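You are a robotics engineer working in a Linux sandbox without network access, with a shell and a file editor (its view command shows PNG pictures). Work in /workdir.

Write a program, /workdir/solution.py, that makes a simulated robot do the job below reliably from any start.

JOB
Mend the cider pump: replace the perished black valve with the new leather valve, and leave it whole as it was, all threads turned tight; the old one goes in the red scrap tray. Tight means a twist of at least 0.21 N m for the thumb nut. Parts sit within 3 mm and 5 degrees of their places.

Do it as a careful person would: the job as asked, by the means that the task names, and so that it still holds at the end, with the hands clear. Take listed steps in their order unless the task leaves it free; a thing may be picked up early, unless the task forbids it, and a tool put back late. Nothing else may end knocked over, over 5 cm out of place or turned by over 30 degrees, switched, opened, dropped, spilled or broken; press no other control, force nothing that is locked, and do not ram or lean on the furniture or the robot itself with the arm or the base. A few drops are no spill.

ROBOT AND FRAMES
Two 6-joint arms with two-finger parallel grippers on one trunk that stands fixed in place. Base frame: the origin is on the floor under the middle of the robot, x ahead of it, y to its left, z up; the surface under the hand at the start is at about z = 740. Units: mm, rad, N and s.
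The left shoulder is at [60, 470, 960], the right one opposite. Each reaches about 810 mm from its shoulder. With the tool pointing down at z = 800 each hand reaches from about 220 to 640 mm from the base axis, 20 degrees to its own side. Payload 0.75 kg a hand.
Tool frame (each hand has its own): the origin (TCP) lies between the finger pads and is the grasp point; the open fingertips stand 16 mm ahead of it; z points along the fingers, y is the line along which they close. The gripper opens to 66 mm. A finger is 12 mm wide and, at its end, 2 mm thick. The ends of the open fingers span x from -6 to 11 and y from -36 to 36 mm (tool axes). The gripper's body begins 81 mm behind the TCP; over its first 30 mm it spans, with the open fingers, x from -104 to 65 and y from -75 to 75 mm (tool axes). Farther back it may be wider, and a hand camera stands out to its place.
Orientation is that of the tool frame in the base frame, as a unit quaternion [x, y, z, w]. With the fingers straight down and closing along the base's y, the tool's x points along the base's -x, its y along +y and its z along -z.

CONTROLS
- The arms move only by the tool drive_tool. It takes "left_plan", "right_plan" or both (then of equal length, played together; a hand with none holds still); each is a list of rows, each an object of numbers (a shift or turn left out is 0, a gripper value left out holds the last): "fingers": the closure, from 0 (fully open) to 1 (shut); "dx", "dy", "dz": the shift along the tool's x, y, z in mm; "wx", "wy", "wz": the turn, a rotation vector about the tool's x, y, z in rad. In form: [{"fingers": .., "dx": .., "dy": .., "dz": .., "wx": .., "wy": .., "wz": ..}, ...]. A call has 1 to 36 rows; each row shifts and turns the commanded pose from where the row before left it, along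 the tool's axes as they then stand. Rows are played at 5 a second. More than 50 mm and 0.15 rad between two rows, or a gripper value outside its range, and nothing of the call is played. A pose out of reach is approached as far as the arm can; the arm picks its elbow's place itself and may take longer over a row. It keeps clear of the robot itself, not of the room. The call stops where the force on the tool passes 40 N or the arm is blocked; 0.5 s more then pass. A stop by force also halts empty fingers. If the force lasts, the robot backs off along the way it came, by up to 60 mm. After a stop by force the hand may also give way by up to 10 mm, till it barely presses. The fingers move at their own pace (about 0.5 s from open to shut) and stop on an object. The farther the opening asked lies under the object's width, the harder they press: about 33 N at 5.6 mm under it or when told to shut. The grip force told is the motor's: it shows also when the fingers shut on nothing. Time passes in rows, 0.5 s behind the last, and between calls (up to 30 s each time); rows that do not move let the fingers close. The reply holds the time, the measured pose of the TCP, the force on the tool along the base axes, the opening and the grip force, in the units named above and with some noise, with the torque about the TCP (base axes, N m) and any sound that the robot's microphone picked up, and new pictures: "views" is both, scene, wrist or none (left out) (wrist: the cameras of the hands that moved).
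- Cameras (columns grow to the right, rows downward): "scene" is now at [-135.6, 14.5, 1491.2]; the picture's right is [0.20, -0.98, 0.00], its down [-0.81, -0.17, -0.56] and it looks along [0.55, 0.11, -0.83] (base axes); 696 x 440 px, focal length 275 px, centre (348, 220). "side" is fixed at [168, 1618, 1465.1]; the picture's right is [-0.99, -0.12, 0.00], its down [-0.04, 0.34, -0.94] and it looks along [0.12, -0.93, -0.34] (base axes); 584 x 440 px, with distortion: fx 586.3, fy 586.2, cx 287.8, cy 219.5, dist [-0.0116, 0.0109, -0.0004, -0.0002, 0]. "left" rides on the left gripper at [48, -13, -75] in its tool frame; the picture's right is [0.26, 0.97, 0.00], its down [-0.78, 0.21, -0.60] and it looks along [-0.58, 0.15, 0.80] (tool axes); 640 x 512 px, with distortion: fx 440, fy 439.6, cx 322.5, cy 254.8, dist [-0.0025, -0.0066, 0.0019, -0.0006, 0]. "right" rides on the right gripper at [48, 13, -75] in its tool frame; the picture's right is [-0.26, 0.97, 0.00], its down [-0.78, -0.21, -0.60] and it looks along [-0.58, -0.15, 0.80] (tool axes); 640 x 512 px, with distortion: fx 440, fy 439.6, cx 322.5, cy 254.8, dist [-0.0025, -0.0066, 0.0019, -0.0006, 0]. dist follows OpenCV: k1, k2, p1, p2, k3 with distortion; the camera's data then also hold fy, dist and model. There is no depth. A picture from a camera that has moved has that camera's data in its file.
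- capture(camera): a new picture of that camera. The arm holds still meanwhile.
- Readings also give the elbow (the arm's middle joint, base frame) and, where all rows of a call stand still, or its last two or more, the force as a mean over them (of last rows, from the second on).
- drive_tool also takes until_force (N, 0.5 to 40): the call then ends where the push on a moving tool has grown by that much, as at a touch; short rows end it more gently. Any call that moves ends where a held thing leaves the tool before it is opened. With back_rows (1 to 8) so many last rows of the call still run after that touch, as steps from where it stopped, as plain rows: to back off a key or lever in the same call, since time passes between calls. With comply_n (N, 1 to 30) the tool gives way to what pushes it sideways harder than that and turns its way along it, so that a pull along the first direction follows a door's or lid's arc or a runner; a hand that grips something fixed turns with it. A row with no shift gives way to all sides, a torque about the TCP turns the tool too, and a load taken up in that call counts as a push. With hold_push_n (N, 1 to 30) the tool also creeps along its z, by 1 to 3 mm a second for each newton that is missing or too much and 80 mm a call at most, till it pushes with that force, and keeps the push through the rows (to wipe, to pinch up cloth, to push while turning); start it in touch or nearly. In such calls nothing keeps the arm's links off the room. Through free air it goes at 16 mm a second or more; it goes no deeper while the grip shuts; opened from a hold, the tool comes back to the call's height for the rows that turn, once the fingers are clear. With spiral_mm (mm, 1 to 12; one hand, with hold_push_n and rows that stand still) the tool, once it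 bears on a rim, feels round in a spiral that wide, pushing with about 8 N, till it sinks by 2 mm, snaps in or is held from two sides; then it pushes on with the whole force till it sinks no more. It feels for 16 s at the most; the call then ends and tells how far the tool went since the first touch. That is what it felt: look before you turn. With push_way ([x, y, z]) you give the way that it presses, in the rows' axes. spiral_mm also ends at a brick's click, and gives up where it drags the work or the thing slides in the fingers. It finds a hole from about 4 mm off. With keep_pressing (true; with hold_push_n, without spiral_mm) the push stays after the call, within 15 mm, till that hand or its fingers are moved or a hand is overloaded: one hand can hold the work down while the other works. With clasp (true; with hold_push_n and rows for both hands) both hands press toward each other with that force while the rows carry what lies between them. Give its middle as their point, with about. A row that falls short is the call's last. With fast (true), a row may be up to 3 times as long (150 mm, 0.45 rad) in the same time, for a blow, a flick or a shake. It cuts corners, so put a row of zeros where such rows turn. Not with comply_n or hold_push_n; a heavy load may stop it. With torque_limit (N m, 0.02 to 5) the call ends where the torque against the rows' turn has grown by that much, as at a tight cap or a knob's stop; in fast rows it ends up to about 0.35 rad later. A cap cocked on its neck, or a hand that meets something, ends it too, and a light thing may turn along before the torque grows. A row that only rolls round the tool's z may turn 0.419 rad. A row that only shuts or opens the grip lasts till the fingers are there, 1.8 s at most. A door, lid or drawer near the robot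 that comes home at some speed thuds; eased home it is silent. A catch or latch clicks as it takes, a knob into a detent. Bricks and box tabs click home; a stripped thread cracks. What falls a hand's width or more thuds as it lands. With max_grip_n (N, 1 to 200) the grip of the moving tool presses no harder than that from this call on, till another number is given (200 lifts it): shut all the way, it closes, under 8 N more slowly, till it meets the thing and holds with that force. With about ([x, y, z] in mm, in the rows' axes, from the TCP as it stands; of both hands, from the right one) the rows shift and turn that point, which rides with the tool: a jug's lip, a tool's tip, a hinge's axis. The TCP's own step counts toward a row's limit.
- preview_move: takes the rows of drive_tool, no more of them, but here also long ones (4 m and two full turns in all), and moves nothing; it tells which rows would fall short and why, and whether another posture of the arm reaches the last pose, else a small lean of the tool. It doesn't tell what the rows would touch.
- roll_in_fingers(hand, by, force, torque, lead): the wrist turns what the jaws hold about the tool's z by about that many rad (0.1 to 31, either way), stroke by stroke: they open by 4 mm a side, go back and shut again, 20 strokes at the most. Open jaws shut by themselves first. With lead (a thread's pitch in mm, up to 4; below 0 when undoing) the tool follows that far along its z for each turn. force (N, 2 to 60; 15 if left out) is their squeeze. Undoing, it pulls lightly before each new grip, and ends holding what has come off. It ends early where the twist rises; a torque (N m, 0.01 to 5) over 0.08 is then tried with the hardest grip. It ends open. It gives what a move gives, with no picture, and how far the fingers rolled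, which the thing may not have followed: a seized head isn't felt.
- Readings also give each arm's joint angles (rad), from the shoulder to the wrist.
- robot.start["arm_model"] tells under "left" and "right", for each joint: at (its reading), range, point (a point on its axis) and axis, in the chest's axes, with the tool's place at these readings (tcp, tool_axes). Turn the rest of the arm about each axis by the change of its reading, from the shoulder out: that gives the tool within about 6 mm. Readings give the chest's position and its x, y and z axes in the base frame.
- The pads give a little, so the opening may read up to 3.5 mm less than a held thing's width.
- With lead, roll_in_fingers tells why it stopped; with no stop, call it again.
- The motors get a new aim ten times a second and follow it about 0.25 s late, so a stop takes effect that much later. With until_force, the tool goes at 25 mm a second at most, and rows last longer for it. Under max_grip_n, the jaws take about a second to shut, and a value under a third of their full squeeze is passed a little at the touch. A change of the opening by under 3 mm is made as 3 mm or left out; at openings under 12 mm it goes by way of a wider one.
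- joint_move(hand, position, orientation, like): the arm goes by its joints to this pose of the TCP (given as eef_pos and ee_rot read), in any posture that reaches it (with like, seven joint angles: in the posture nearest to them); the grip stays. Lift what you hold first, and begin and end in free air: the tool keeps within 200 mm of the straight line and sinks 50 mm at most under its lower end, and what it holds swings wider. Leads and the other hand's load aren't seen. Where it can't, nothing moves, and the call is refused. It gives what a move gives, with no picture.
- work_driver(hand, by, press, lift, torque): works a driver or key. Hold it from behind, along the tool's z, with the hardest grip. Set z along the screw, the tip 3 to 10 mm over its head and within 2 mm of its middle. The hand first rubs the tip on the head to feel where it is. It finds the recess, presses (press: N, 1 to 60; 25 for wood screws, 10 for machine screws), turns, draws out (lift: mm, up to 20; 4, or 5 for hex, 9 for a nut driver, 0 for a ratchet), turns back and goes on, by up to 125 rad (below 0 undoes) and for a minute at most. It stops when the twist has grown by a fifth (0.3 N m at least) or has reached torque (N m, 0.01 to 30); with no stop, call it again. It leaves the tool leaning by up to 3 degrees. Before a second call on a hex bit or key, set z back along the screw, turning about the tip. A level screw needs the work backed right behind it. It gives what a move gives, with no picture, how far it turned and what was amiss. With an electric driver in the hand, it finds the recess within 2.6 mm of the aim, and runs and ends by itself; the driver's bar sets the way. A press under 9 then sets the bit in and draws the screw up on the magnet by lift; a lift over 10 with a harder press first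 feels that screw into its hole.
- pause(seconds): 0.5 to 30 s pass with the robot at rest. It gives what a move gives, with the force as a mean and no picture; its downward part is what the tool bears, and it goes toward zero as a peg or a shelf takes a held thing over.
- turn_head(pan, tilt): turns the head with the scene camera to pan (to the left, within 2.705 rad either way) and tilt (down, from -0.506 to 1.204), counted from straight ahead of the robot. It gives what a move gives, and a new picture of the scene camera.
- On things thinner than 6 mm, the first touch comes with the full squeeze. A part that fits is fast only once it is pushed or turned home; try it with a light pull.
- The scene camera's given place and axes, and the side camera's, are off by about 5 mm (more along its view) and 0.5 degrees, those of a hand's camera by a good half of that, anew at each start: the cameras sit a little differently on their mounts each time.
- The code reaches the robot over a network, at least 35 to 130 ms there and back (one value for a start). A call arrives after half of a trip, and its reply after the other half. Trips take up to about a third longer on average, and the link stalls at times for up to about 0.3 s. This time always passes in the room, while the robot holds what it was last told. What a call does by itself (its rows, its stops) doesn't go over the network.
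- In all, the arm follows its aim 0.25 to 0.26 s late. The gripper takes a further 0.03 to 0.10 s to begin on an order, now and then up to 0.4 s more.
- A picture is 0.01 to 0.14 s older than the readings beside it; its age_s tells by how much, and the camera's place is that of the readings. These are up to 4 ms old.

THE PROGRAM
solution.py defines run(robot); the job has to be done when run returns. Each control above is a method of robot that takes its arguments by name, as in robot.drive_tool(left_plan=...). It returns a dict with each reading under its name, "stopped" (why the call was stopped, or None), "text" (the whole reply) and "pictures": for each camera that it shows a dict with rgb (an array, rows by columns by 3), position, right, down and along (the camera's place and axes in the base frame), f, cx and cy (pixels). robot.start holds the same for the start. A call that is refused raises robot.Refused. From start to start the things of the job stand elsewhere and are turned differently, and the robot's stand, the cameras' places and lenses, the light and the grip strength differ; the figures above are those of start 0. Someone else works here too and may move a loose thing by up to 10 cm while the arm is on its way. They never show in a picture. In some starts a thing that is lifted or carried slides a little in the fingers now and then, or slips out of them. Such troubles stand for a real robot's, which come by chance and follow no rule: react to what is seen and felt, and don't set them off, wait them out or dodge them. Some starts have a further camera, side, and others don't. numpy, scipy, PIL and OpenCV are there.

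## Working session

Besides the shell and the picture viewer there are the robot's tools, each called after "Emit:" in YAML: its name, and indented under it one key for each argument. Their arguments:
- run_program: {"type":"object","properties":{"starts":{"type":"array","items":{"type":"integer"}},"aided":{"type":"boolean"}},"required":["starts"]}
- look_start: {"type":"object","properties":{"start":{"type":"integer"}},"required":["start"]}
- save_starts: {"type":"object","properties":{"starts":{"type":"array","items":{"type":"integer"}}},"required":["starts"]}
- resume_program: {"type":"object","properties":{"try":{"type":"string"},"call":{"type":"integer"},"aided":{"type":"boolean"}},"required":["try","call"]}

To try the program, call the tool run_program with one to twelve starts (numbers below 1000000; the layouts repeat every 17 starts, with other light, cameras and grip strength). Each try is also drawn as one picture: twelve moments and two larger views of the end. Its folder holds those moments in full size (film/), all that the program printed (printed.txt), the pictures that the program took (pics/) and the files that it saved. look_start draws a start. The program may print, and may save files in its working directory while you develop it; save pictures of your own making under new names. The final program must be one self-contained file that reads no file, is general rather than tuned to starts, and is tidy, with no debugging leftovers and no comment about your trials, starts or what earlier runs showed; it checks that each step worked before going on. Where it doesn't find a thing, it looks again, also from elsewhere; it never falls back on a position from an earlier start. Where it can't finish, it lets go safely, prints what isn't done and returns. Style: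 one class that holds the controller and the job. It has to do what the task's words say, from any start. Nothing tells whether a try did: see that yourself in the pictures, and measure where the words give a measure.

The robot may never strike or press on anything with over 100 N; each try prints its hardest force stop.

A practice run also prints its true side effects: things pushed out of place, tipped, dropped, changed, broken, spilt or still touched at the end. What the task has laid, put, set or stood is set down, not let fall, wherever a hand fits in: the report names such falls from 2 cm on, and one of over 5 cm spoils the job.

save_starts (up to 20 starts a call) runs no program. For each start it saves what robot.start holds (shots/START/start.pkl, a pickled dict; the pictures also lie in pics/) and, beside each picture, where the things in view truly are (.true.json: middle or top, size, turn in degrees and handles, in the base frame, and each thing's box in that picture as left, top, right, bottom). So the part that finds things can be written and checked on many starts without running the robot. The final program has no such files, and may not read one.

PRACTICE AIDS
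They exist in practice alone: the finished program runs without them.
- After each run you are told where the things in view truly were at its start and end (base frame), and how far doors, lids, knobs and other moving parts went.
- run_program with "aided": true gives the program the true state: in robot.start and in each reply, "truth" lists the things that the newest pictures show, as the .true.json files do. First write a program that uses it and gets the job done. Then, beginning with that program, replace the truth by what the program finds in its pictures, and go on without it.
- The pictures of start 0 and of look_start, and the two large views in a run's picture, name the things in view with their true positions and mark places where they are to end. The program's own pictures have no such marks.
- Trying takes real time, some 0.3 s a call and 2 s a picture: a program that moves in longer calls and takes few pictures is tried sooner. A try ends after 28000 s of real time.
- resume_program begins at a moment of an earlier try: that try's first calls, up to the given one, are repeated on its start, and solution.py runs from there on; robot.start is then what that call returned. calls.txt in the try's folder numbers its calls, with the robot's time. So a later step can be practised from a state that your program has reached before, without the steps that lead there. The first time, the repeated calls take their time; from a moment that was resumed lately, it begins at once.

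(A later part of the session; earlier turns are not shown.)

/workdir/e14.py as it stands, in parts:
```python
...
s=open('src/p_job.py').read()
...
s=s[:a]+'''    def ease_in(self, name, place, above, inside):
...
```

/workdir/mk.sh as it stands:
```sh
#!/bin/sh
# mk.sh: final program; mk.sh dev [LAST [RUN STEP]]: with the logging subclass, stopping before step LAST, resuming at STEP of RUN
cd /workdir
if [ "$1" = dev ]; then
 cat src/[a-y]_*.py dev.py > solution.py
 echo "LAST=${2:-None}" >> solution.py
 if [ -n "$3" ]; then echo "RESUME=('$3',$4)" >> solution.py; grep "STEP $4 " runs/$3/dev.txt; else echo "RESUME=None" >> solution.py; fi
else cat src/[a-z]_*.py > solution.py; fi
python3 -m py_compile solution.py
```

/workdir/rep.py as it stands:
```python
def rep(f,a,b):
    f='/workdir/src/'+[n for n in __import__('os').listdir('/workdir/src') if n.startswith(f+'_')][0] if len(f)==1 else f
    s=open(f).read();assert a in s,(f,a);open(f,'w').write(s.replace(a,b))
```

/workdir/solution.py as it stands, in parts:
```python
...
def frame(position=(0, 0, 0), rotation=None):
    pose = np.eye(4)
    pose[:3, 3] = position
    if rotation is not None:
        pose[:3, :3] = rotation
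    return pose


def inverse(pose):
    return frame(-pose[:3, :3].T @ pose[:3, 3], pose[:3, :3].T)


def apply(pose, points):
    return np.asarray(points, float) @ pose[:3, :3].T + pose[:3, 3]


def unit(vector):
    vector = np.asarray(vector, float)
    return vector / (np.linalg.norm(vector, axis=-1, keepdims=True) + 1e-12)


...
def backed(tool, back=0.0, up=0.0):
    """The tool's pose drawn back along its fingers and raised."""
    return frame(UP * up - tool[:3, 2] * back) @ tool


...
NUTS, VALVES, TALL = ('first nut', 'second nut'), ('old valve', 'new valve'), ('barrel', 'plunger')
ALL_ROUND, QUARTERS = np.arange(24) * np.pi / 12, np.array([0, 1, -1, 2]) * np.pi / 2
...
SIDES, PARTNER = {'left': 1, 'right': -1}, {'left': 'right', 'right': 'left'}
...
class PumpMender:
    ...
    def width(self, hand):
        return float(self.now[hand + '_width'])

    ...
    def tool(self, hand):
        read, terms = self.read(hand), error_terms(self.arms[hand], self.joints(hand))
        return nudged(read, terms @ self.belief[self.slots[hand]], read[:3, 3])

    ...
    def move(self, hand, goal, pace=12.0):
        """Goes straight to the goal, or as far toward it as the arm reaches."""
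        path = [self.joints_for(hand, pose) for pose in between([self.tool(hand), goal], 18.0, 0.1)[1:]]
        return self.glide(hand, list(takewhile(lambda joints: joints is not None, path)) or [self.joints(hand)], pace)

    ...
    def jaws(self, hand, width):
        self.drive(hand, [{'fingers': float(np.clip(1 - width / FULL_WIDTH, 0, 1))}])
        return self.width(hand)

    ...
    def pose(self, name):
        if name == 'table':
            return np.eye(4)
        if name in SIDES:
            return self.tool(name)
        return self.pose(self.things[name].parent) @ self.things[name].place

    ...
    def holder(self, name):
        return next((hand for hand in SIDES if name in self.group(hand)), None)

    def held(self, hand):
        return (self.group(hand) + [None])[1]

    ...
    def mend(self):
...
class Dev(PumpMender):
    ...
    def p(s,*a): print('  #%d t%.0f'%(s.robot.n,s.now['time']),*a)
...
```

Emit:
resume_program:
  try: "047_start226"
  call: 119
  aided: true

```text
start 226: the program ran to its end; ended at 288 s after 38 calls; force stops 0; side effects: none; picture: runs/049_start226/film.png
truly, at the start (base frame, mm): cider pump foot middle [375.0, 69.0, 822.0], turned -59.0 degrees; new leather valve middle [405.0, 363.0, 753.0], turned -94.0 degrees; copper barrel middle [375.0, 69.0, 836.0], turned -59.0 degrees; pump plunger middle [375.0, 69.0, 875.0], turned -59.0 degrees; pump head middle [359.0, 60.0, 899.0], turned -59.0 degrees; thumb nut middle [345.0, 119.0, 905.0], turned -59.0 degrees; thumb nut middle [405.0, 19.0, 905.0], turned -59.0 degrees; plunger grip middle [375.0, 69.0, 946.0], turned -59.0 degrees; red scrap tray top [439.0, -249.0, 744.0], turned -77.0 degrees; white spares dish middle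 [405.0, 363.0, 746.0], turned -94.0 degrees; red scrap tray middle [439.0, -249.0, 752.0], turned -77.0 degrees; pump leaflet middle [661.0, 80.0, 873.0], turned -97.0 degrees
truly, at the end (base frame, mm): cider pump foot middle [375.0, 69.0, 822.0], turned -59.0 degrees; new leather valve middle [405.0, 363.0, 753.0], turned -94.0 degrees; copper barrel middle [375.0, 69.0, 836.0], turned -59.0 degrees; pump plunger middle [375.0, 69.0, 875.0], turned -59.0 degrees; pump head middle [359.0, 60.0, 899.0], turned -59.0 degrees; thumb nut middle [305.0, 244.0, 749.0], turned 68.0 degrees; thumb nut middle [405.0, 19.0, 905.0], turned -59.0 degrees; plunger grip middle [375.0, 69.0, 946.0], turned -59.0 degrees; red scrap tray top [439.0, -249.0, 744.0], turned -77.0 degrees; white spares dish middle [405.0, 363.0, 746.0], turned -94.0 degrees; red scrap tray middle [439.0, -249.0, 752.0], turned -77.0 degrees
  #0 t222 === STEP 0 first nut
  #0 t222 RECOVER first nut ['olution.py", line 2158, in spy', 'ution.py", line 2188, in after']
  #3 t226 v0 foot ok q0.86 c0.60 n712 d [ 0.1 25.9 -7.1] tilt 3.0 
  #5 t228 v1 foot ok q0.85 c0.60 n708 d [ 2.1 -0.7  0.6] tilt 0.1 
  #5 t228 v1 first nut ok q0.82 c0.54 n75 d [357.4 111.7 901.9] tilt 56.7 err [ 0.7 -0.5 -1.2] true [350.0, 105.0, 908.0] yaw -156 tilt 54
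  #5 t228 take first nut left lean 0.91 merit 1.00 to FALLEN 0.91 way -0.88
  #8 t233 v2 first nut ok q0.80 c0.63 n144 d [ 0.5 -1.3 -0.8] tilt 52.1 err [ 1.2 -1.9 -2.1] true [350.0, 105.0, 908.0] yaw -156 tilt 54
  #9 t234 settle x0 [ 0.1  1.3 -0.2] [ 0.2 -0.2 -0. ]
  #10 t234 v3 first nut ok q0.82 c0.62 n167 d [-0.3  0.3  2. ] tilt 52.1 err [ 1.  -1.5 -0.1] true [350.0, 105.0, 908.0] yaw -156 tilt 54
  #13 t238 settle x2 [-0.  -0.6  0.9] [-0.7 -0.1  0.1]
  #15 t241 clamp left first nut 24.8 32.7
  #17 t243 slide to 22 x2: 22.0 aside [ 0.4 -0.   0.3] [0.3 0.5] F [-2.7, 3.5, -2.8]
  #18 t243 v4 first nut ok q0.91 c0.55 n139 d [1.4 3.7 4. ] tilt 53.3 err [1.3 1.7 2.8] true [351.0, 105.0, 931.0] yaw -156 tilt 54
  #21 t252 v5 first nut ok q0.89 c0.58 n137 d [-0.2 -0.   0. ] tilt 6.1 err [-0.1 -5.4  3.4] true [304.0, 242.0, 779.0] yaw 68 tilt 6
  #22 t254 settle x0 [ 0.2  0.8 -0. ] [ 0.3 -0.1  0.2]
  #26 t258 slide to -14 x4: 4.6 aside [ 0.1 -0.1 -0.2] [-0.1 -0.5] F [-3.9, 5.1, 19.2]
  #26 t258 release first nut tilt 0.10
  #30 t261 v6 first nut ok q0.90 c0.14 n152 d [-2.8  2.6  1.1] tilt 0.3 err [-3.1 -2.3  2. ] true [305.0, 244.0, 749.0] yaw 68 tilt 0
  #30 t261 RECOVER first nut ['olution.py", line 2158, in spy', 'ution.py", line 2188, in after']
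  #34 t271 v7 first nut ok q0.88 c0.69 n56 d [313.9 245.4 741.3] tilt 0.1 err [-2.6  0.   1.3] true [305.0, 244.0, 749.0] yaw 68 tilt 0
  #34 t271 discover first nut 180 True tilt 0.00
  #36 t281 v8 first nut ok q0.86 c0.48 n91 d [316.8 245.7 741.1] tilt 0.2 err [0.3 0.4 1.1] true [305.0, 244.0, 749.0] yaw 68 tilt 0
  #36 t281 discover first nut 40 True tilt 0.00
Done: perch
```

```bash
cd /workdir && python3 - <<'EOF'
from rep import rep
rep('m','''PERCHES = [(0, 0), (0.91, 0), (0.91, np.pi), (np.pi, 0)] + [(np.pi / 2, way) for way in QUARTERS]''','''PERCHES = [(0, 0), (np.pi, 0), *product((0.91, np.pi / 2), (0, np.pi))]''')
EOF
cat > drop3.py <<'EOF'

# ---- practice only: nuts dropped on purpose over the head, to test the recovery
LOOKOUTS=LOOKOUTS[1:3]
class Drop(Dev):
    left=4
    def bring(s,n,parent,place,turns):
        r=super().bring(n,parent,place,turns)
        if parent=='foot' and s.left:
            s.left-=1;h=s.holder(n);g=s.rng
            inward=unit((s.pose('foot')[:3,3]-s.pose(n)[:3,3])*(1,1,0))
            s.move(h,frame(inward*g.uniform(1,9)+np.r_[g.normal(0,1.5,2),-g.uniform(2,10)])@s.tool(h))
            s.p('DROP',n,apply(inverse(s.pose('foot')),s.pose(n)[:3,3]))
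            s.jaws(h,34);s.jaws(h,34);s.move(h,backed(s.tool(h),28));s.jaws(h,0)
        return r
    def notice_slips(s):
        for h in SIDES:
            n=s.held(h)
            if n and s.width(h)<5: s.things[n].place[2,3]+=28
        super().notice_slips()
    def lies_on_head(s,n): r=super().lies_on_head(n);s.p('PERCH',r);return r
    def steps(s):
        n=NUTS[int(s.rng.integers(2))]
        return super().steps()[:1]+[('off',s.unscrew,n),('on',s.start_thread,n)]
def run(robot):
    import sys,os,io,contextlib
    d=Drop(robot);buf=io.StringIO();d.rng=np.random.default_rng(int(abs(robot.start['left_eef_pos'][0])*1000))
    try:
        with contextlib.redirect_stdout(buf):
            try: d.mend()
            except Exception: print(traceback.format_exc())
    finally:
        t=buf.getvalue();open('dev.txt','w').write(t);pickle.dump(dict(log=d.log,marks=d.marks,calls=d.calls,arms=d.arms),open('log.pkl','wb'))
        print('t%.0f'%d.now['time'],' | '.join([l.strip()[:70] for l in t.split('\n') if any(k in l for k in ('Stopped','Error','could not','PERCH','Done: on'))][:10]))
EOF
sh mk.sh dev; cat drop3.py >> solution.py; python3 -m py_compile solution.py
```

```text
(no output)
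```

Emit:
run_program:
  starts: [0,2,4,7,10,12,14,16]
  aided: true

```text
start 0: the program ran to its end; ended at 553 s after 305 calls; force stops 0; side effects: none; picture: runs/050_start0/film.png
truly, at the start (base frame, mm): cider pump foot middle [391.0, 52.0, 822.0], turned -109.0 degrees; new leather valve middle [450.0, 390.0, 753.0], turned -90.0 degrees; copper barrel middle [391.0, 52.0, 836.0], turned -109.0 degrees; pump plunger middle [391.0, 52.0, 875.0], turned -109.0 degrees; pump head middle [374.0, 58.0, 899.0], turned -109.0 degrees; thumb nut middle [410.0, 107.0, 905.0], turned -109.0 degrees; thumb nut middle [372.0, -3.0, 905.0], turned -109.0 degrees; plunger grip middle [391.0, 52.0, 946.0], turned -109.0 degrees; red scrap tray top [457.0, -178.0, 744.0], turned -85.0 degrees; red scrap tray middle [457.0, -178.0, 752.0], turned -85.0 degrees
truly, at the end (base frame, mm): cider pump foot middle [391.0, 52.0, 822.0], turned -109.0 degrees; new leather valve middle [450.0, 390.0, 753.0], turned -90.0 degrees; copper barrel middle [391.0, 52.0, 836.0], turned -109.0 degrees; pump plunger middle [391.0, 52.0, 875.0], turned -109.0 degrees; pump head middle [374.0, 58.0, 899.0], turned -109.0 degrees; thumb nut middle [410.0, 107.0, 905.0], turned -109.0 degrees; thumb nut middle [411.0, -35.0, 781.0], turned -87.0 degrees; plunger grip middle [391.0, 52.0, 946.0], turned -109.0 degrees; red scrap tray top [457.0, -178.0, 744.0], turned -85.0 degrees; white spares dish middle [450.0, 390.0, 746.0], turned -90.0 degrees; red scrap tray middle [457.0, -178.0, 752.0], turned -85.0 degrees
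t553 #162 t282 PERCH True | #191 t317 PERCH False | #226 t378 PERCH False | #261 t451 PERCH False | #295 t512 PERCH False | Stopped, as I cannot get at the fallen second nut. Not done: on

start 2: the program ran to its end; ended at 314 s after 171 calls; force stops 0; side effects: none; picture: runs/050_start2/film.png
truly, at the start (base frame, mm): cider pump foot middle [397.0, 36.0, 822.0], turned -105.0 degrees; new leather valve middle [455.0, 404.0, 753.0], turned -91.0 degrees; copper barrel middle [397.0, 36.0, 836.0], turned -105.0 degrees; pump plunger middle [397.0, 36.0, 875.0], turned -105.0 degrees; pump head middle [379.0, 41.0, 899.0], turned -105.0 degrees; thumb nut middle [412.0, 92.0, 905.0], turned -105.0 degrees; thumb nut middle [382.0, -20.0, 905.0], turned -105.0 degrees; plunger grip middle [397.0, 36.0, 946.0], turned -105.0 degrees; red scrap tray top [482.0, -178.0, 744.0], turned -89.0 degrees; red scrap tray middle [482.0, -178.0, 752.0], turned -89.0 degrees
truly, at the end (base frame, mm): cider pump foot middle [397.0, 36.0, 822.0], turned -105.0 degrees; new leather valve middle [455.0, 404.0, 753.0], turned -91.0 degrees; copper barrel middle [397.0, 36.0, 836.0], turned -105.0 degrees; pump plunger middle [397.0, 36.0, 875.0], turned -105.0 degrees; pump head middle [379.0, 41.0, 899.0], turned -105.0 degrees; thumb nut middle [366.0, 93.0, 781.0], turned 39.0 degrees; thumb nut middle [382.0, -20.0, 905.0], turned -105.0 degrees; plunger grip middle [397.0, 36.0, 946.0], turned -105.0 degrees; red scrap tray top [482.0, -178.0, 744.0], turned -89.0 degrees; white spares dish middle [455.0, 404.0, 746.0], turned -91.0 degrees; red scrap tray middle [482.0, -178.0, 752.0], turned -89.0 degrees
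t314 #161 t271 PERCH False | Stopped, as I cannot get at the fallen first nut. Not done: on

start 4: the program ran to its end; ended at 458 s after 203 calls; force stops 0; side effects: none; picture: runs/050_start4/film.png
truly, at the start (base frame, mm): cider pump foot middle [394.0, 75.0, 822.0], turned -79.0 degrees; new leather valve middle [500.0, 340.0, 753.0], turned -90.0 degrees; copper barrel middle [394.0, 75.0, 836.0], turned -79.0 degrees; pump plunger middle [394.0, 75.0, 875.0], turned -79.0 degrees; pump head middle [376.0, 71.0, 899.0], turned -79.0 degrees; thumb nut middle [382.0, 132.0, 905.0], turned -79.0 degrees; thumb nut middle [405.0, 18.0, 905.0], turned -79.0 degrees; plunger grip middle [394.0, 75.0, 946.0], turned -79.0 degrees; red scrap tray top [558.0, -254.0, 744.0], turned -86.0 degrees; white spares dish middle [500.0, 340.0, 746.0], turned -90.0 degrees
truly, at the end (base frame, mm): cider pump foot middle [393.0, 73.0, 822.0], turned -79.0 degrees; new leather valve middle [500.0, 340.0, 753.0], turned -90.0 degrees; copper barrel middle [393.0, 73.0, 836.0], turned -78.0 degrees; pump plunger middle [393.0, 73.0, 875.0], turned -78.0 degrees; pump head middle [375.0, 69.0, 899.0], turned -78.0 degrees; thumb nut middle [381.0, 130.0, 905.0], turned -79.0 degrees; thumb nut middle [477.0, 108.0, 749.0], turned 142.0 degrees; plunger grip middle [393.0, 73.0, 946.0], turned -78.0 degrees; red scrap tray top [558.0, -254.0, 744.0], turned -86.0 degrees; white spares dish middle [500.0, 340.0, 746.0], turned -90.0 degrees; red scrap tray middle [558.0, -254.0, 752.0], turned -86.0 degrees
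truly, parts that move: brown carton left bottom flap turns from 90 (shut) to 0 (open) degrees: 0 at the start, 0 to 0 on the way, 0 at the end; brown carton front bottom flap turns from 90 (shut) to 0 (open) degrees: 0 at the start, 0 to 0 on the way, 0 at the end
t458 #175 t275 PERCH False | Stopped, as I cannot find the second nut. Not done: on

start 7: the program ran to its end; ended at 268 s after 175 calls; force stops 0; side effects: none; picture: runs/050_start7/film.png
truly, at the start (base frame, mm): cider pump foot middle [376.0, 72.0, 822.0], turned -129.0 degrees; new leather valve middle [500.0, 440.0, 753.0], turned -90.0 degrees; copper barrel middle [376.0, 72.0, 836.0], turned -129.0 degrees; pump plunger middle [376.0, 72.0, 875.0], turned -129.0 degrees; pump head middle [362.0, 83.0, 899.0], turned -129.0 degrees; thumb nut middle [412.0, 117.0, 905.0], turned -129.0 degrees; thumb nut middle [340.0, 27.0, 905.0], turned -129.0 degrees; plunger grip middle [376.0, 72.0, 946.0], turned -129.0 degrees; red scrap tray top [558.0, -157.0, 744.0], turned -91.0 degrees; red scrap tray middle [558.0, -157.0, 752.0], turned -91.0 degrees
truly, at the end (base frame, mm): cider pump foot middle [375.0, 72.0, 822.0], turned -129.0 degrees; new leather valve middle [500.0, 440.0, 753.0], turned -90.0 degrees; copper barrel middle [375.0, 72.0, 836.0], turned -129.0 degrees; pump plunger middle [375.0, 72.0, 875.0], turned -129.0 degrees; pump head middle [361.0, 83.0, 899.0], turned -129.0 degrees; thumb nut middle [412.0, 117.0, 905.0], turned -129.0 degrees; thumb nut middle [339.0, 27.0, 912.0], turned 94.0 degrees; plunger grip middle [375.0, 72.0, 946.0], turned -129.0 degrees; red scrap tray top [558.0, -157.0, 744.0], turned -91.0 degrees; white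 spares dish middle [500.0, 440.0, 746.0], turned -90.0 degrees
t268 #171 t260 PERCH False | Done: on

start 10: the program ran to its end; ended at 298 s after 169 calls; force stops 0; side effects: none; picture: runs/050_start10/film.png
truly, at the start (base frame, mm): cider pump foot middle [357.0, -36.0, 822.0], turned -87.0 degrees; new leather valve middle [450.0, 340.0, 753.0], turned -90.0 degrees; copper barrel middle [357.0, -36.0, 836.0], turned -87.0 degrees; pump plunger middle [357.0, -36.0, 875.0], turned -87.0 degrees; pump head middle [339.0, -37.0, 899.0], turned -87.0 degrees; thumb nut middle [354.0, 22.0, 905.0], turned -87.0 degrees; thumb nut middle [360.0, -93.0, 905.0], turned -87.0 degrees; plunger grip middle [357.0, -35.0, 946.0], turned -87.0 degrees; red scrap tray top [471.0, -245.0, 744.0], turned -84.0 degrees; red scrap tray middle [471.0, -245.0, 752.0], turned -84.0 degrees
truly, at the end (base frame, mm): cider pump foot middle [358.0, -35.0, 822.0], turned -87.0 degrees; new leather valve middle [450.0, 340.0, 753.0], turned -90.0 degrees; copper barrel middle [358.0, -35.0, 836.0], turned -87.0 degrees; pump plunger middle [358.0, -35.0, 875.0], turned -87.0 degrees; pump head middle [340.0, -36.0, 899.0], turned -87.0 degrees; thumb nut middle [359.0, -1.0, 909.0], turned -162.0 degrees; thumb nut middle [361.0, -93.0, 905.0], turned -87.0 degrees; plunger grip middle [358.0, -35.0, 946.0], turned -87.0 degrees; red scrap tray top [471.0, -245.0, 744.0], turned -84.0 degrees; white spares dish middle [450.0, 340.0, 746.0], turned -90.0 degrees; red scrap tray middle [471.0, -245.0, 752.0], turned -84.0 degrees
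t298 #165 t289 PERCH False | Done: on

start 12: the program ran to its end; ended at 650 s after 395 calls; force stops 27, the hardest at 49 N; side effects: none; picture: runs/050_start12/film.png
truly, at the start (base frame, mm): cider pump foot middle [378.0, 32.0, 822.0], turned -63.0 degrees; new leather valve middle [404.0, 249.0, 753.0], turned -88.0 degrees; copper barrel middle [378.0, 32.0, 836.0], turned -63.0 degrees; pump plunger middle [378.0, 32.0, 875.0], turned -63.0 degrees; pump head middle [362.0, 24.0, 899.0], turned -63.0 degrees; thumb nut middle [351.0, 83.0, 905.0], turned -63.0 degrees; thumb nut middle [405.0, -20.0, 905.0], turned -63.0 degrees; plunger grip middle [378.0, 32.0, 946.0], turned -63.0 degrees; red scrap tray top [462.0, -322.0, 744.0], turned -92.0 degrees; white spares dish middle [404.0, 249.0, 746.0], turned -88.0 degrees; red scrap tray middle [462.0, -322.0, 752.0], turned -92.0 degrees; pump leaflet middle [635.0, 45.0, 873.0], turned -85.0 degrees
truly, at the end (base frame, mm): cider pump foot middle [383.0, 39.0, 822.0], turned -62.0 degrees; new leather valve middle [404.0, 249.0, 753.0], turned -88.0 degrees; copper barrel middle [383.0, 39.0, 836.0], turned -62.0 degrees; pump plunger middle [383.0, 38.0, 875.0], turned -62.0 degrees; pump head middle [367.0, 30.0, 899.0], turned -62.0 degrees; thumb nut middle [306.0, -2.0, 749.0], turned 50.0 degrees; thumb nut middle [410.0, -12.0, 905.0], turned -62.0 degrees; plunger grip middle [383.0, 38.0, 946.0], turned -62.0 degrees; red scrap tray top [462.0, -322.0, 744.0], turned -92.0 degrees; white spares dish middle [404.0, 249.0, 746.0], turned -88.0 degrees; red scrap tray middle [462.0, -322.0, 752.0], turned -92.0 degrees; striped shirt middle [571.0, 546.0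, 770.0], its own corners (two of the hem, then the upper outer ends) [[583.0, 514.0, 749.0], [590.0, 540.0, 741.0], [658.0, 604.0, 741.0], [472.0, 519.0, 742.0]], the middle of its top edge [555.0, 590.0, 742.0], 21% lying open
t650 #163 t254 PERCH True | #194 t291 PERCH False | #225 t338 PERCH True | #252 t369 PERCH False | #284 t416 PERCH False | #319 t492 PERCH False | #353 t547 PERCH False | #388 t611 PERCH False | Stopped, as I cannot get at the fallen first nut. Not done: on

start 14: the program ran to its end; ended at 271 s after 166 calls; force stops 0; side effects: none; picture: runs/050_start14/film.png
truly, at the start (base frame, mm): cider pump foot middle [407.0, 73.0, 822.0], turned -70.0 degrees; new leather valve middle [500.0, 340.0, 753.0], turned -90.0 degrees; copper barrel middle [407.0, 73.0, 836.0], turned -70.0 degrees; pump plunger middle [407.0, 73.0, 875.0], turned -70.0 degrees; pump head middle [390.0, 67.0, 899.0], turned -70.0 degrees; thumb nut middle [387.0, 127.0, 905.0], turned -70.0 degrees; thumb nut middle [428.0, 19.0, 905.0], turned -70.0 degrees; plunger grip middle [407.0, 73.0, 946.0], turned -70.0 degrees; red scrap tray top [547.0, -224.0, 744.0], turned -66.0 degrees
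truly, at the end (base frame, mm): cider pump foot middle [409.0, 76.0, 822.0], turned -70.0 degrees; new leather valve middle [500.0, 340.0, 753.0], turned -90.0 degrees; copper barrel middle [409.0, 76.0, 836.0], turned -71.0 degrees; pump plunger middle [410.0, 76.0, 875.0], turned -71.0 degrees; pump head middle [392.0, 70.0, 899.0], turned -71.0 degrees; thumb nut middle [392.0, 104.0, 909.0], turned 0.0 degrees; thumb nut middle [428.0, 21.0, 905.0], turned -70.0 degrees; plunger grip middle [410.0, 76.0, 946.0], turned -71.0 degrees; red scrap tray top [547.0, -224.0, 744.0], turned -66.0 degrees; white spares dish middle [500.0, 340.0, 746.0], turned -90.0 degrees; red scrap tray middle [547.0, -224.0, 752.0], turned -66.0 degrees
t270 #164 t264 PERCH True | Stopped, as I cannot get at the fallen first nut. Not done: on

start 16: the program ran to its end; ended at 365 s after 226 calls; force stops 0; side effects: none; picture: runs/050_start16/film.png
truly, at the start (base frame, mm): cider pump foot middle [309.0, 69.0, 822.0], turned -130.0 degrees; new leather valve middle [450.0, 390.0, 753.0], turned -90.0 degrees; copper barrel middle [309.0, 69.0, 836.0], turned -130.0 degrees; pump plunger middle [309.0, 69.0, 875.0], turned -130.0 degrees; pump head middle [295.0, 81.0, 899.0], turned -130.0 degrees; thumb nut middle [346.0, 114.0, 905.0], turned -130.0 degrees; thumb nut middle [272.0, 25.0, 905.0], turned -130.0 degrees; plunger grip middle [309.0, 69.0, 946.0], turned -130.0 degrees; red scrap tray top [512.0, -206.0, 744.0], turned -94.0 degrees; red scrap tray middle [512.0, -206.0, 752.0], turned -94.0 degrees
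truly, at the end (base frame, mm): cider pump foot middle [308.0, 69.0, 822.0], turned -130.0 degrees; new leather valve middle [450.0, 390.0, 753.0], turned -90.0 degrees; copper barrel middle [307.0, 69.0, 836.0], turned -130.0 degrees; pump plunger middle [307.0, 69.0, 875.0], turned -130.0 degrees; pump head middle [293.0, 81.0, 899.0], turned -131.0 degrees; thumb nut middle [345.0, 113.0, 905.0], turned -130.0 degrees; thumb nut middle [285.0, 35.0, 908.0], turned -64.0 degrees; plunger grip middle [307.0, 69.0, 946.0], turned -130.0 degrees; red scrap tray top [512.0, -206.0, 744.0], turned -94.0 degrees; white spares dish middle [450.0, 390.0, 746.0], turned -90.0 degrees; red scrap tray middle [512.0, -206.0, 752.0], turned -94.0 degrees
truly, parts that move: brown carton left bottom flap turns from 90 (shut) to 0 (open) degrees: 0 at the start, 0 to 0 on the way, 0 at the end; brown carton front bottom flap turns from 90 (shut) to 0 (open) degrees: 0 at the start, 0 to 0 on the way, 0 at the end; brown carton left wall turns from 90 (shut) to 0 (open) degrees: 2 at the start, 2 to 2 on the way, 2 at the end
t365 #163 t265 PERCH True | #191 t303 PERCH False | #222 t358 PERCH False | Done: on
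```

```bash
cd /workdir; for s in 10 16 14; do echo "== $s"; awk '/DROP/{b=""} {b=b"\n"$0} END{print b}' runs/050_start$s/dev.txt | grep -v went | cut -c1-175 | head -12; done; echo == 12;  sed -n '/#252 t369 PERCH/,$p' runs/050_start12/dev.txt | grep -v "went\|foot ok" | cut -c1-175 | awk '!/STOP/ || !(s++%9)' | head -60
```

```text
== 10

  #153 t267 DROP first nut [-54.9  -0.7 176.2]
  #157 t272 RECOVER first nut ['y", line 2191, in notice_slips', 'y", line 1162, in notice_slips']
  #161 t280 v22 foot ok q0.74 c0.69 n915 d [0.5 0.8 0.4] tilt 0.1 
  #165 t289 v23 foot ok q0.76 c0.60 n780 d [ 1.4 -0.  -0.8] tilt 0.0 
  #165 t289 v23 first nut ok q0.69 c0.81 n78 d [358.8   6.5 910. ] tilt 92.6 err [-1.2  0.3  0.6] true [359.0, -1.0, 909.0] yaw -162 tilt 89
  #165 t289 PERCH False
  #167 t292 v24 foot ok q0.79 c0.60 n716 d [ 0.8 -0.6 -1.2] tilt 0.1 
  #167 t292 v24 first nut BAD q0.43 c0.01 n58 d [-9.6 -0.1 -0.6] tilt 0.0 err [-13.7  23.9   1.7] true [359.0, -1.0, 909.0] yaw -162 tilt 89
  #167 t292 v24 first nut ok q0.55 c0.68 n53 d [  4.9 -27.6  -4.3] tilt 0.4 err [ 0.9 -3.7 -1.9] true [359.0, -1.0, 909.0] yaw -162 tilt 89
Done: on
== 16

  #212 t344 DROP second nut [ 49.7   4.1 172.8]
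  #216 t348 RECOVER second nut ['y", line 2191, in notice_slips', 'y", line 1162, in notice_slips']
  #220 t355 v36 foot ok q0.80 c0.68 n835 d [ 0.3 -1.1 -0.1] tilt 0.1 
  #222 t358 v37 foot ok q0.84 c0.63 n679 d [-0.5  1.   0.7] tilt 0.1 
  #222 t358 v37 second nut ok q0.63 c0.43 n62 d [286.8  37.  903. ] tilt 44.1 err [-6.5  1.3  1.5] true [285.0, 35.0, 908.0] yaw -64 tilt 52
  #222 t358 PERCH False
  #224 t360 v38 foot ok q0.84 c0.64 n655 d [ 0.2  0.6 -0.2] tilt 0.0 
  #224 t360 v38 second nut ok q0.56 c0.42 n56 d [5.2 9.4 0.2] tilt 0.0 err [-9.6 -0.6  3.6] true [285.0, 35.0, 908.0] yaw -64 tilt 52
Done: on
== 14

  #154 t253 DROP first nut [-50.9  -2.7 177.6]
  #158 t257 RECOVER first nut ['y", line 2191, in notice_slips', 'y", line 1162, in notice_slips']
  #162 t262 v22 foot ok q0.80 c0.62 n834 d [ 1.4 -1.4  0.1] tilt 0.3 
  #164 t264 v23 foot ok q0.82 c0.60 n810 d [-0.3  0.  -0.8] tilt 0.2 
  #164 t264 v23 first nut ok q0.86 c0.50 n79 d [386.1 110.1 908.7] tilt 87.2 err [-0.8  0.   0.2] true [392.0, 104.0, 909.0] yaw 0 tilt 89
  #164 t264 PERCH True
Stopped, as I cannot get at the fallen first nut. Not done: on
== 12
  #252 t369 PERCH False
  #255 t374 v43 first nut ok q0.91 c0.80 n58 d [444.4 440.1 740.7] tilt 0.8 err [-0.9  2.1  0.7] true [442.0, 435.0, 749.0] yaw 37 tilt 0
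  #255 t374 discover first nut 180 True tilt 0.00
  #257 t382 v44 first nut ok q0.97 c0.69 n82 d [444.  440.5 740.9] tilt 0.5 err [-1.3  2.5  0.9] true [442.0, 435.0, 749.0] yaw 37 tilt 0
  #257 t382 discover first nut 40 True tilt 0.00
  #257 t382 turning True left span 1.1 lean 0.00
  #257 t382 take first nut left lean 0.00 merit 1.03 to [354.1  86.2 903. ]
  #260 t390 v45 first nut ok q0.77 c0.89 n112 d [-0.6 -0.  -0.7] tilt 0.1 err [-1.9  2.6  0.2] true [442.0, 435.0, 749.0] yaw 37 tilt 0
  #261 t392 settle x0 [ 1.1 -0.   1.7] [ 0.1 -0.6 -0.1]
  #262 t392 v46 first nut ok q0.78 c0.88 n124 d [ 0.2 -0.1 -0.9] tilt 0.4 err [-1.7  2.5 -0.7] true [442.0, 435.0, 749.0] yaw 37 tilt 0
  #264 t394 settle x1 [ 0.1  0.  -0.4] [ 0.1 -0.3  0.1]
  #266 t396 clamp left first nut 26.9 32.9
  #269 t399 slide to 22 x3: 22.2 aside [-0.3  0.2  0.4] [-0.1 -0.4] F [4.1, -0.9, -3.3]
  #270 t399 v47 first nut ok q0.80 c0.86 n93 d [ 0.7  0.  -0.3] tilt 0.7 err [-1.1  3.8 -1.8] true [442.0, 434.0, 772.0] yaw 37 tilt 1
  #272 t403 v48 first nut ok q0.89 c0.73 n95 d [ 0.2 -0.5 -0.9] tilt 0.3 err [-0.5 -1.3 -1.7] true [350.0, 84.0, 933.0] yaw 59 tilt 1
  #273 t403 v49 first nut ok q0.92 c0.74 n95 d [-0.1 -0.1  0.3] tilt 0.6 err [-0.4 -1.3 -1.3] true [350.0, 84.0, 933.0] yaw 59 tilt 1
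  #274 t405 DROP first nut [-54.8  -2.9 177.3]
  #275 SOUND heard: thud
  #278 t409 RECOVER first nut ['y", line 2191, in notice_slips', 'y", line 1162, in notice_slips']
  #284 t416 v51 first nut BAD q0.46 c0.00 n62 d [351.   84.4 892.1] tilt 7.1 err [ 48.8  98.  152. ] true [298.0, -16.0, 749.0] yaw 62 tilt 180
  #284 t416 PERCH False
  #286 t418 v52 first nut BAD q0.37 c0.00 n58 d [-9.3  0.2 -0.6] tilt 0.0 err [ 43.6  99.5 161.7] true [298.0, -16.0, 749.0] yaw 62 tilt 180
  #286 t418 v52 first nut BAD q0.69 c0.01 n54 d [  8.7 -42.   13.1] tilt 0.6 err [-45.5  60.2  19.4] true [405.0, -19.0, 905.0] yaw -63 tilt 0
  #288 t421 v53 first nut ok q0.89 c0.83 n49 d [302.7 -16.7 753.5] tilt 179.8 err [ 1.5 -3.7 -4.5] true [298.0, -16.0, 749.0] yaw 62 tilt 180
  #288 t421 discover first nut 420 True tilt 3.14
  #291 t444 v54 first nut ok q0.93 c0.87 n82 d [303.3 -13.2 756.4] tilt 179.3 err [ 2.  -0.2 -1.6] true [298.0, -16.0, 749.0] yaw 62 tilt 180
  #291 t444 discover first nut 180 True tilt 3.14
  #293 t452 v55 first nut ok q0.80 c0.83 n116 d [301.4 -13.7 758.8] tilt 178.7 err [ 0.4 -0.7  0.8] true [298.0, -16.0, 749.0] yaw 62 tilt 180
  #293 t452 discover first nut 40 True tilt 3.14
  #293 t452 take first nut right lean 2.29 merit 0.92 to FALLEN 3.14 way 0.05
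  #298 t464 v56 first nut ok q0.83 c0.53 n144 d [-1.  -2.4  0.9] tilt 179.4 err [-0.5 -3.2  1.6] true [298.0, -16.0, 749.0] yaw 62 tilt 180
  #299 t466 settle x0 [0.2 1.  0.2] [-0.1 -0.1  0.1]
  #300 t466 v57 first nut ok q0.86 c0.49 n152 d [-0.1  1.2 -0.2] tilt 179.2 err [-0.4 -2.   1.5] true [298.0, -16.0, 749.0] yaw 62 tilt 180
  #301 STOP stopped in row 4 (right hand): the force on the tool passed its limit at 40 N (the readings are from after the stop); the commande
  #309 t480 settle x8 [ 3.4 11.  -2.7] [ 0.9 -2.5  0.8]
  #312 STOP stopped in row 1 (right hand): the force on the tool passed its limit at 40 N (the readings are from after the stop); the commande
  #318 t490 settle x8 [ 0.6  7.1 -4.4] [ 0.4 -2.2  0.4]
  #318 t490 RECOVER first nut ['y", line 2191, in notice_slips', 'y", line 1162, in notice_slips']
  #319 t492 PERCH False
  #322 t498 v58 first nut ok q0.88 c0.83 n82 d [301.4 -12.9 759. ] tilt 178.9 err [3.  4.1 1. ] true [298.0, -16.0, 749.0] yaw 62 tilt 180
  #322 t498 discover first nut 180 True tilt 3.14
  #324 t507 v59 first nut ok q0.75 c0.84 n115 d [301.9 -13.6 760.3] tilt 177.1 err [3.2 3.2 2.3] true [298.0, -16.0, 749.0] yaw 62 tilt 180
  #324 t507 discover first nut 40 True tilt 3.14
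  #324 t507 take first nut right lean 2.29 merit 0.91 to FALLEN 3.14 way -2.71
  #329 t519 v60 first nut ok q0.81 c0.54 n144 d [-0.5 -1.4 -0.8] tilt 179.5 err [2.6 1.7 1.5] true [298.0, -16.0, 749.0] yaw 62 tilt 180
  #330 t520 settle x0 [-1.1 -0.1 -0.6] [-0.2  0.3  0. ]
  #331 t520 v61 first nut ok q0.80 c0.51 n155 d [ 0.2  0.8 -0.3] tilt 179.3 err [2.8 2.3 1.2] true [298.0, -16.0, 749.0] yaw 62 tilt 180
  #336 STOP stopped in row 2 (right hand): the force on the tool passed its limit at 41 N (the readings are from after the stop); the commande
  #340 t531 settle x8 [ 2.7  5.9 -2.7] [ 0.4 -1.7 -1. ]
  #349 t542 settle x8 [0.2 2.9 0.8] [ 1.6 -1.7  0.9]
  #352 t545 clamp right first nut 37.8 0.0
  #352 t545 RECOVER first nut ['y", line 2191, in notice_slips', 'y", line 1162, in notice_slips']
  #353 t547 PERCH False
  #357 t554 v62 first nut ok q0.88 c0.83 n82 d [299.9  -2.1 762.9] tilt 178.7 
  #357 t554 discover first nut 180 True tilt 3.14
  #359 t562 v63 first nut ok q0.85 c0.80 n113 d [301.8  -2.2 759.7] tilt 178.6 
  #359 t562 discover first nut 40 True tilt 3.14
  #359 t562 take first nut right lean 2.29 merit 0.44 to FALLEN 3.14 way 0.11
  #364 t582 v64 first nut ok q0.82 c0.55 n143 d [-0.1 -1.  -0.3] tilt 179.6 
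  #365 t583 settle x0 [-1.4  0.2 -0. ] [-0.1 -0.  -0. ]
```

```bash
cd /workdir && for s in 0 2 4; do echo "== $s"; awk '/DROP/{b=""} {b=b"\n"$0} END{print b}' runs/050_start$s/dev.txt | grep -v "went\|foot ok" | cut -c1-175 | head -16; done
```

```text
== 0

  #284 t491 DROP second nut [ 54.7   0.2 177.1]
  #287 SOUND heard: thud
  #288 t497 RECOVER second nut ['y", line 2191, in notice_slips', 'y", line 1162, in notice_slips']
  #295 t512 v55 second nut BAD q0.44 c0.00 n63 d [364.5  -1.6 896.8] tilt 13.3 err [-46.7  32.5 124.5] true [411.0, -35.0, 781.0] yaw -87 tilt 90
  #295 t512 PERCH False
  #297 t515 v56 second nut BAD q0.49 c0.00 n58 d [-10.4   0.1  -0.7] tilt 0.0 err [-48.9  32.1 129.7] true [411.0, -35.0, 781.0] yaw -87 tilt 90
  #297 t515 v56 second nut BAD q0.33 c0.17 n59 d [-32.  -28.9  -6.2] tilt 0.2 err [-70.5   3.1 124.1] true [411.0, -35.0, 781.0] yaw -87 tilt 90
  #299 t518 v57 second nut ok q0.93 c0.29 n42 d [419.9 -36.4 779.7] tilt 90.2 err [ 1.7 -0.5 -1.3] true [411.0, -35.0, 781.0] yaw -87 tilt 90
  #299 t518 discover second nut 420 True tilt 1.57
  #301 t538 v58 second nut ok q0.88 c0.42 n65 d [419.8 -33.5 780. ] tilt 89.3 err [ 1.6  0.8 -0.9] true [411.0, -35.0, 781.0] yaw -87 tilt 90
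  #301 t538 discover second nut 180 True tilt 1.57
  #303 t546 v59 second nut ok q0.84 c0.49 n81 d [419.6 -32.8 781.2] tilt 89.7 err [1.4 1.2 0.3] true [411.0, -35.0, 781.0] yaw -87 tilt 90
  #303 t546 discover second nut 40 True tilt 1.57
Stopped, as I cannot get at the fallen second nut. Not done: on
== 2

  #151 t258 DROP first nut [-52.3  -3.3 173.8]
  #154 SOUND heard: thud
  #155 t262 RECOVER first nut ['y", line 2191, in notice_slips', 'y", line 1162, in notice_slips']
  #161 t271 v23 first nut BAD q0.42 c0.00 n88 d [401.5  84.7 911.6] tilt 174.6 err [ 37.   -2.5 121.7] true [366.0, 93.0, 781.0] yaw 39 tilt 90
  #161 t271 PERCH False
  #163 t274 v24 first nut BAD q0.33 c0.00 n58 d [-13.1  -1.2  -0.8] tilt 0.0 err [ 33.5  -2.3 129.6] true [366.0, 93.0, 781.0] yaw 39 tilt 90
  #163 t274 v24 first nut BAD q0.48 c0.09 n59 d [-34.4 -37.8   0.5] tilt 0.7 err [ 12.1 -38.9 130.9] true [366.0, 93.0, 781.0] yaw 39 tilt 90
  #165 t276 v25 first nut ok q0.83 c0.45 n48 d [357.7  94.7 781.7] tilt 90.5 err [-1.8 -0.5  0.7] true [366.0, 93.0, 781.0] yaw 39 tilt 90
  #165 t276 discover first nut 420 True tilt 1.57
  #167 t298 v26 first nut ok q0.83 c0.56 n70 d [362.1  93.7 776.5] tilt 89.7 err [ 2.9 -1.3 -4.4] true [366.0, 93.0, 781.0] yaw 39 tilt 90
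  #167 t298 discover first nut 180 True tilt 1.57
  #169 t307 v27 first nut ok q0.75 c0.20 n112 d [361.8  94.2 779.9] tilt 89.2 err [ 2.3 -0.9 -0.9] true [366.0, 93.0, 781.0] yaw 39 tilt 90
  #169 t307 discover first nut 40 True tilt 1.57
Stopped, as I cannot get at the fallen first nut. Not done: on
== 4

  #165 t263 DROP second nut [ 52.2   1.3 178.1]
  #169 t268 RECOVER second nut ['y", line 2191, in notice_slips', 'y", line 1162, in notice_slips']
  #175 t275 v23 second nut BAD q0.46 c0.00 n62 d [395.3  28.8 894.1] tilt 11.5 err [  14.7 -107.6   -2.1] true [381.0, 130.0, 905.0] yaw -79 tilt 0
  #175 t275 PERCH False
  #177 t277 v24 second nut BAD q0.29 c0.00 n57 d [-12.3   5.6  -0.9] tilt 0.0 err [  12.  -108.1    5.5] true [381.0, 130.0, 905.0] yaw -79 tilt 0
  #177 t277 v24 second nut BAD q0.43 c0.19 n53 d [-39.5  59.3  -5.7] tilt 0.4 err [-15.2 -54.3   0.6] true [381.0, 130.0, 905.0] yaw -79 tilt 0
  #179 t280 v25 second nut BAD q0.54 c0.72 n20 d [484.  350.8 757.1] tilt 89.9 err [ 14.4 231.2   8.1] true [477.0, 108.0, 749.0] yaw 142 tilt 180
  #179 t280 discover second nut 420 False tilt 0.00
  #181 t300 v26 second nut ok q0.77 c0.79 n28 d [479.1 341.5 750.9] tilt 52.1 err [ 106.6  206.7 -148.6] true [381.0, 130.0, 905.0] yaw -79 tilt 0
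  #181 t300 discover second nut 420 True tilt 0.91
  #183 t321 v27 second nut BAD q0.71 c0.00 n64 d [556.4 336.7 740.9] tilt 50.3 err [ 87.7 223.9  -2.4] true [477.0, 108.0, 749.0] yaw 142 tilt 180
  #183 t321 discover second nut 179 False tilt 0.91
  #186 t334 v28 second nut ok q0.76 c0.73 n31 d [493.  328.7 747.5] tilt 52.3 err [ 15.8 222.8   4. ] true [477.0, 108.0, 749.0] yaw 142 tilt 180
  #186 t334 discover second nut 420 True tilt 0.91
  #189 t358 v29 second nut BAD q0.73 c0.00 n65 d [556.1 335.5 741.3] tilt 50.4 err [ 87.4 222.7  -2. ] true [477.0, 108.0, 749.0] yaw 142 tilt 180
```

```bash
cd /workdir && ls && cat mk.sh && wc -l src/*.py && md5sum solution.py runs/047_start224/solution.py && diff -r src src_c15
```

```text
D.pkl
S0.pkl
S1.pkl
V.pkl
__pycache__
dbg.py
dev.py
drop.py
drop2.py
drop3.py
e1.py
e11.py
e12.py
e14.py
e15.py
e16.py
e2.py
e3.py
errs.pkl
errs2.pkl
ev.py
exp.py
exp_base.py
fing.pkl
first.pkl
jumps.py
lay.py
lg.py
m0.txt
m1.txt
mk.sh
mock.py
mock2.py
mont.py
o0.txt
pairs.pkl
perch.py
pics
rep.py
runs
shots
show.py
solution.py
src
src_c11
src_c12
src_c13
src_c14
src_c15
src_c5
src_c7
src_c8
src_c9
src_old
start0
stats.py
t1.py
t10.py
t11.py
t12.py
t13.py
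t14.py
t15.py
t16.py
t17.py
t18.py
t19.py
t2.py
t20.py
t21.py
t22.py
t23.py
t24.py
t25.py
t26.py
t27.py
t28.py
t29.py
t3.py
t30.py
t31.py
t32.py
t33.py
t34.py
t35.py
t36.py
t37.py
t38.py
t39.py
t4.py
t40.py
t41.py
t42.py
t43.py
t44.py
t45.py
t46.py
t47.py
t5.py
t50.py
t51.py
t52.py
t53.py
t54.py
t55.py
t6.py
t60.py
t61.py
t62.py
t63.py
t64.py
t65.py
t66.py
t67.py
t68.py
t69.py
t7.py
t70.py
t71.py
t72.py
t73.py
t74.py
t75.py
t76.py
t77.py
t78.py
t79.py
t8.py
t80.py
t81.py
t82.py
t83.py
t9.py
trk.py
v
x1.py
x2.py
x3.py
#!/bin/sh
# mk.sh: final program; mk.sh dev [LAST [RUN STEP]]: with the logging subclass, stopping before step LAST, resuming at STEP of RUN
cd /workdir
if [ "$1" = dev ]; then
 cat src/[a-y]_*.py dev.py > solution.py
 echo "LAST=${2:-None}" >> solution.py
 if [ -n "$3" ]; then echo "RESUME=('$3',$4)" >> solution.py; grep "STEP $4 " runs/$3/dev.txt; else echo "RESUME=None" >> solution.py; fi
else cat src/[a-z]_*.py > solution.py; fi
python3 -m py_compile solution.py
    96 src/a_geom.py
   141 src/b_solid.py
   103 src/c_parts.py
   289 src/d_view.py
   166 src/e_arm.py
    80 src/f_body.py
   234 src/m_core.py
   322 src/n_world.py
   203 src/o_plan.py
   432 src/p_job.py
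     4 src/z_run.py
  2070 total
27973972d16faaab2066dd7ccbede2e4  solution.py
b0bdfae6cf0f26037a7bb70f35887950  runs/047_start224/solution.py
diff -r src/m_core.py src_c15/m_core.py
19,20d18
< # How a nut may lie on the head: its tilt, and the heading of its top from the way to the head's middle.
< PERCHES = [(0, 0), (np.pi, 0), *product((0.91, np.pi / 2), (0, np.pi))]
diff -r src/n_world.py src_c15/n_world.py
222,237d221
<     def lies_on_head(self, name):
<         """Looks whether a nut that was last near its rod has fallen onto the head; if so, notes it there as loose."""
<         seat = self.pose('foot') @ SEATS[name]
<         if np.linalg.norm((self.pose(name) - seat)[:2, 3]) > 60:
<             return False
<         hand = 'left' if seat[1, 3] >= 0 else 'right'
<         self.gaze(hand, seat[:3, 3], 260)
<         view, inward = self.sight(hand, 'foot'), heading(-SEATS[name][:3, 3])
<         seat = self.pose('foot') @ SEATS[name] @ standing(0, 0, 0, inward)
<         guesses = [backed(seat, up=4)] + [seat @ frame((17, 0, 0)) @ lying(name, *perch) for perch in PERCHES]
<         seen = self.match(view, name, guesses, firmness(6, 4, 0.15, 0.3), 24)
<         if seen is None or seen.quality < 0.72 or seen.colour < 0.3 or np.hypot(*gap(seat, seen.pose, UP * 12)[:2]) < 9:
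<             return False
<         self.stand(name, 'table', seen.pose)
<         return True
< 
240,245c224,227
<         if name in self.group('foot')[1:]:
<             self.locate('foot')
<         perched = name in NUTS and self.lies_on_head(name)
<         if not perched and not self.confirm(name):
<             self.seek(name)
<         if perched or self.fallen(name) and not (name == 'old valve' and self.in_tray(name)):
---
>         for member in dict.fromkeys(['foot'] * (name in self.group('foot')) + [name]):
>             if not self.confirm(member):
>                 self.seek(member)
>         if self.fallen(name) and not (name == 'old valve' and self.in_tray(name)):
diff -r src/o_plan.py src_c15/o_plan.py
160c160
<         ways = [heading(-source[2, :3])] if 0.4 < tilt < 3 else TURNS
---
>         ways = TURNS if tilt > 3 else [heading(-source[2, :3])]
diff -r src/p_job.py src_c15/p_job.py
32d31
<         self.handled.add(name)
47a47
>         self.handled.add(name)
```

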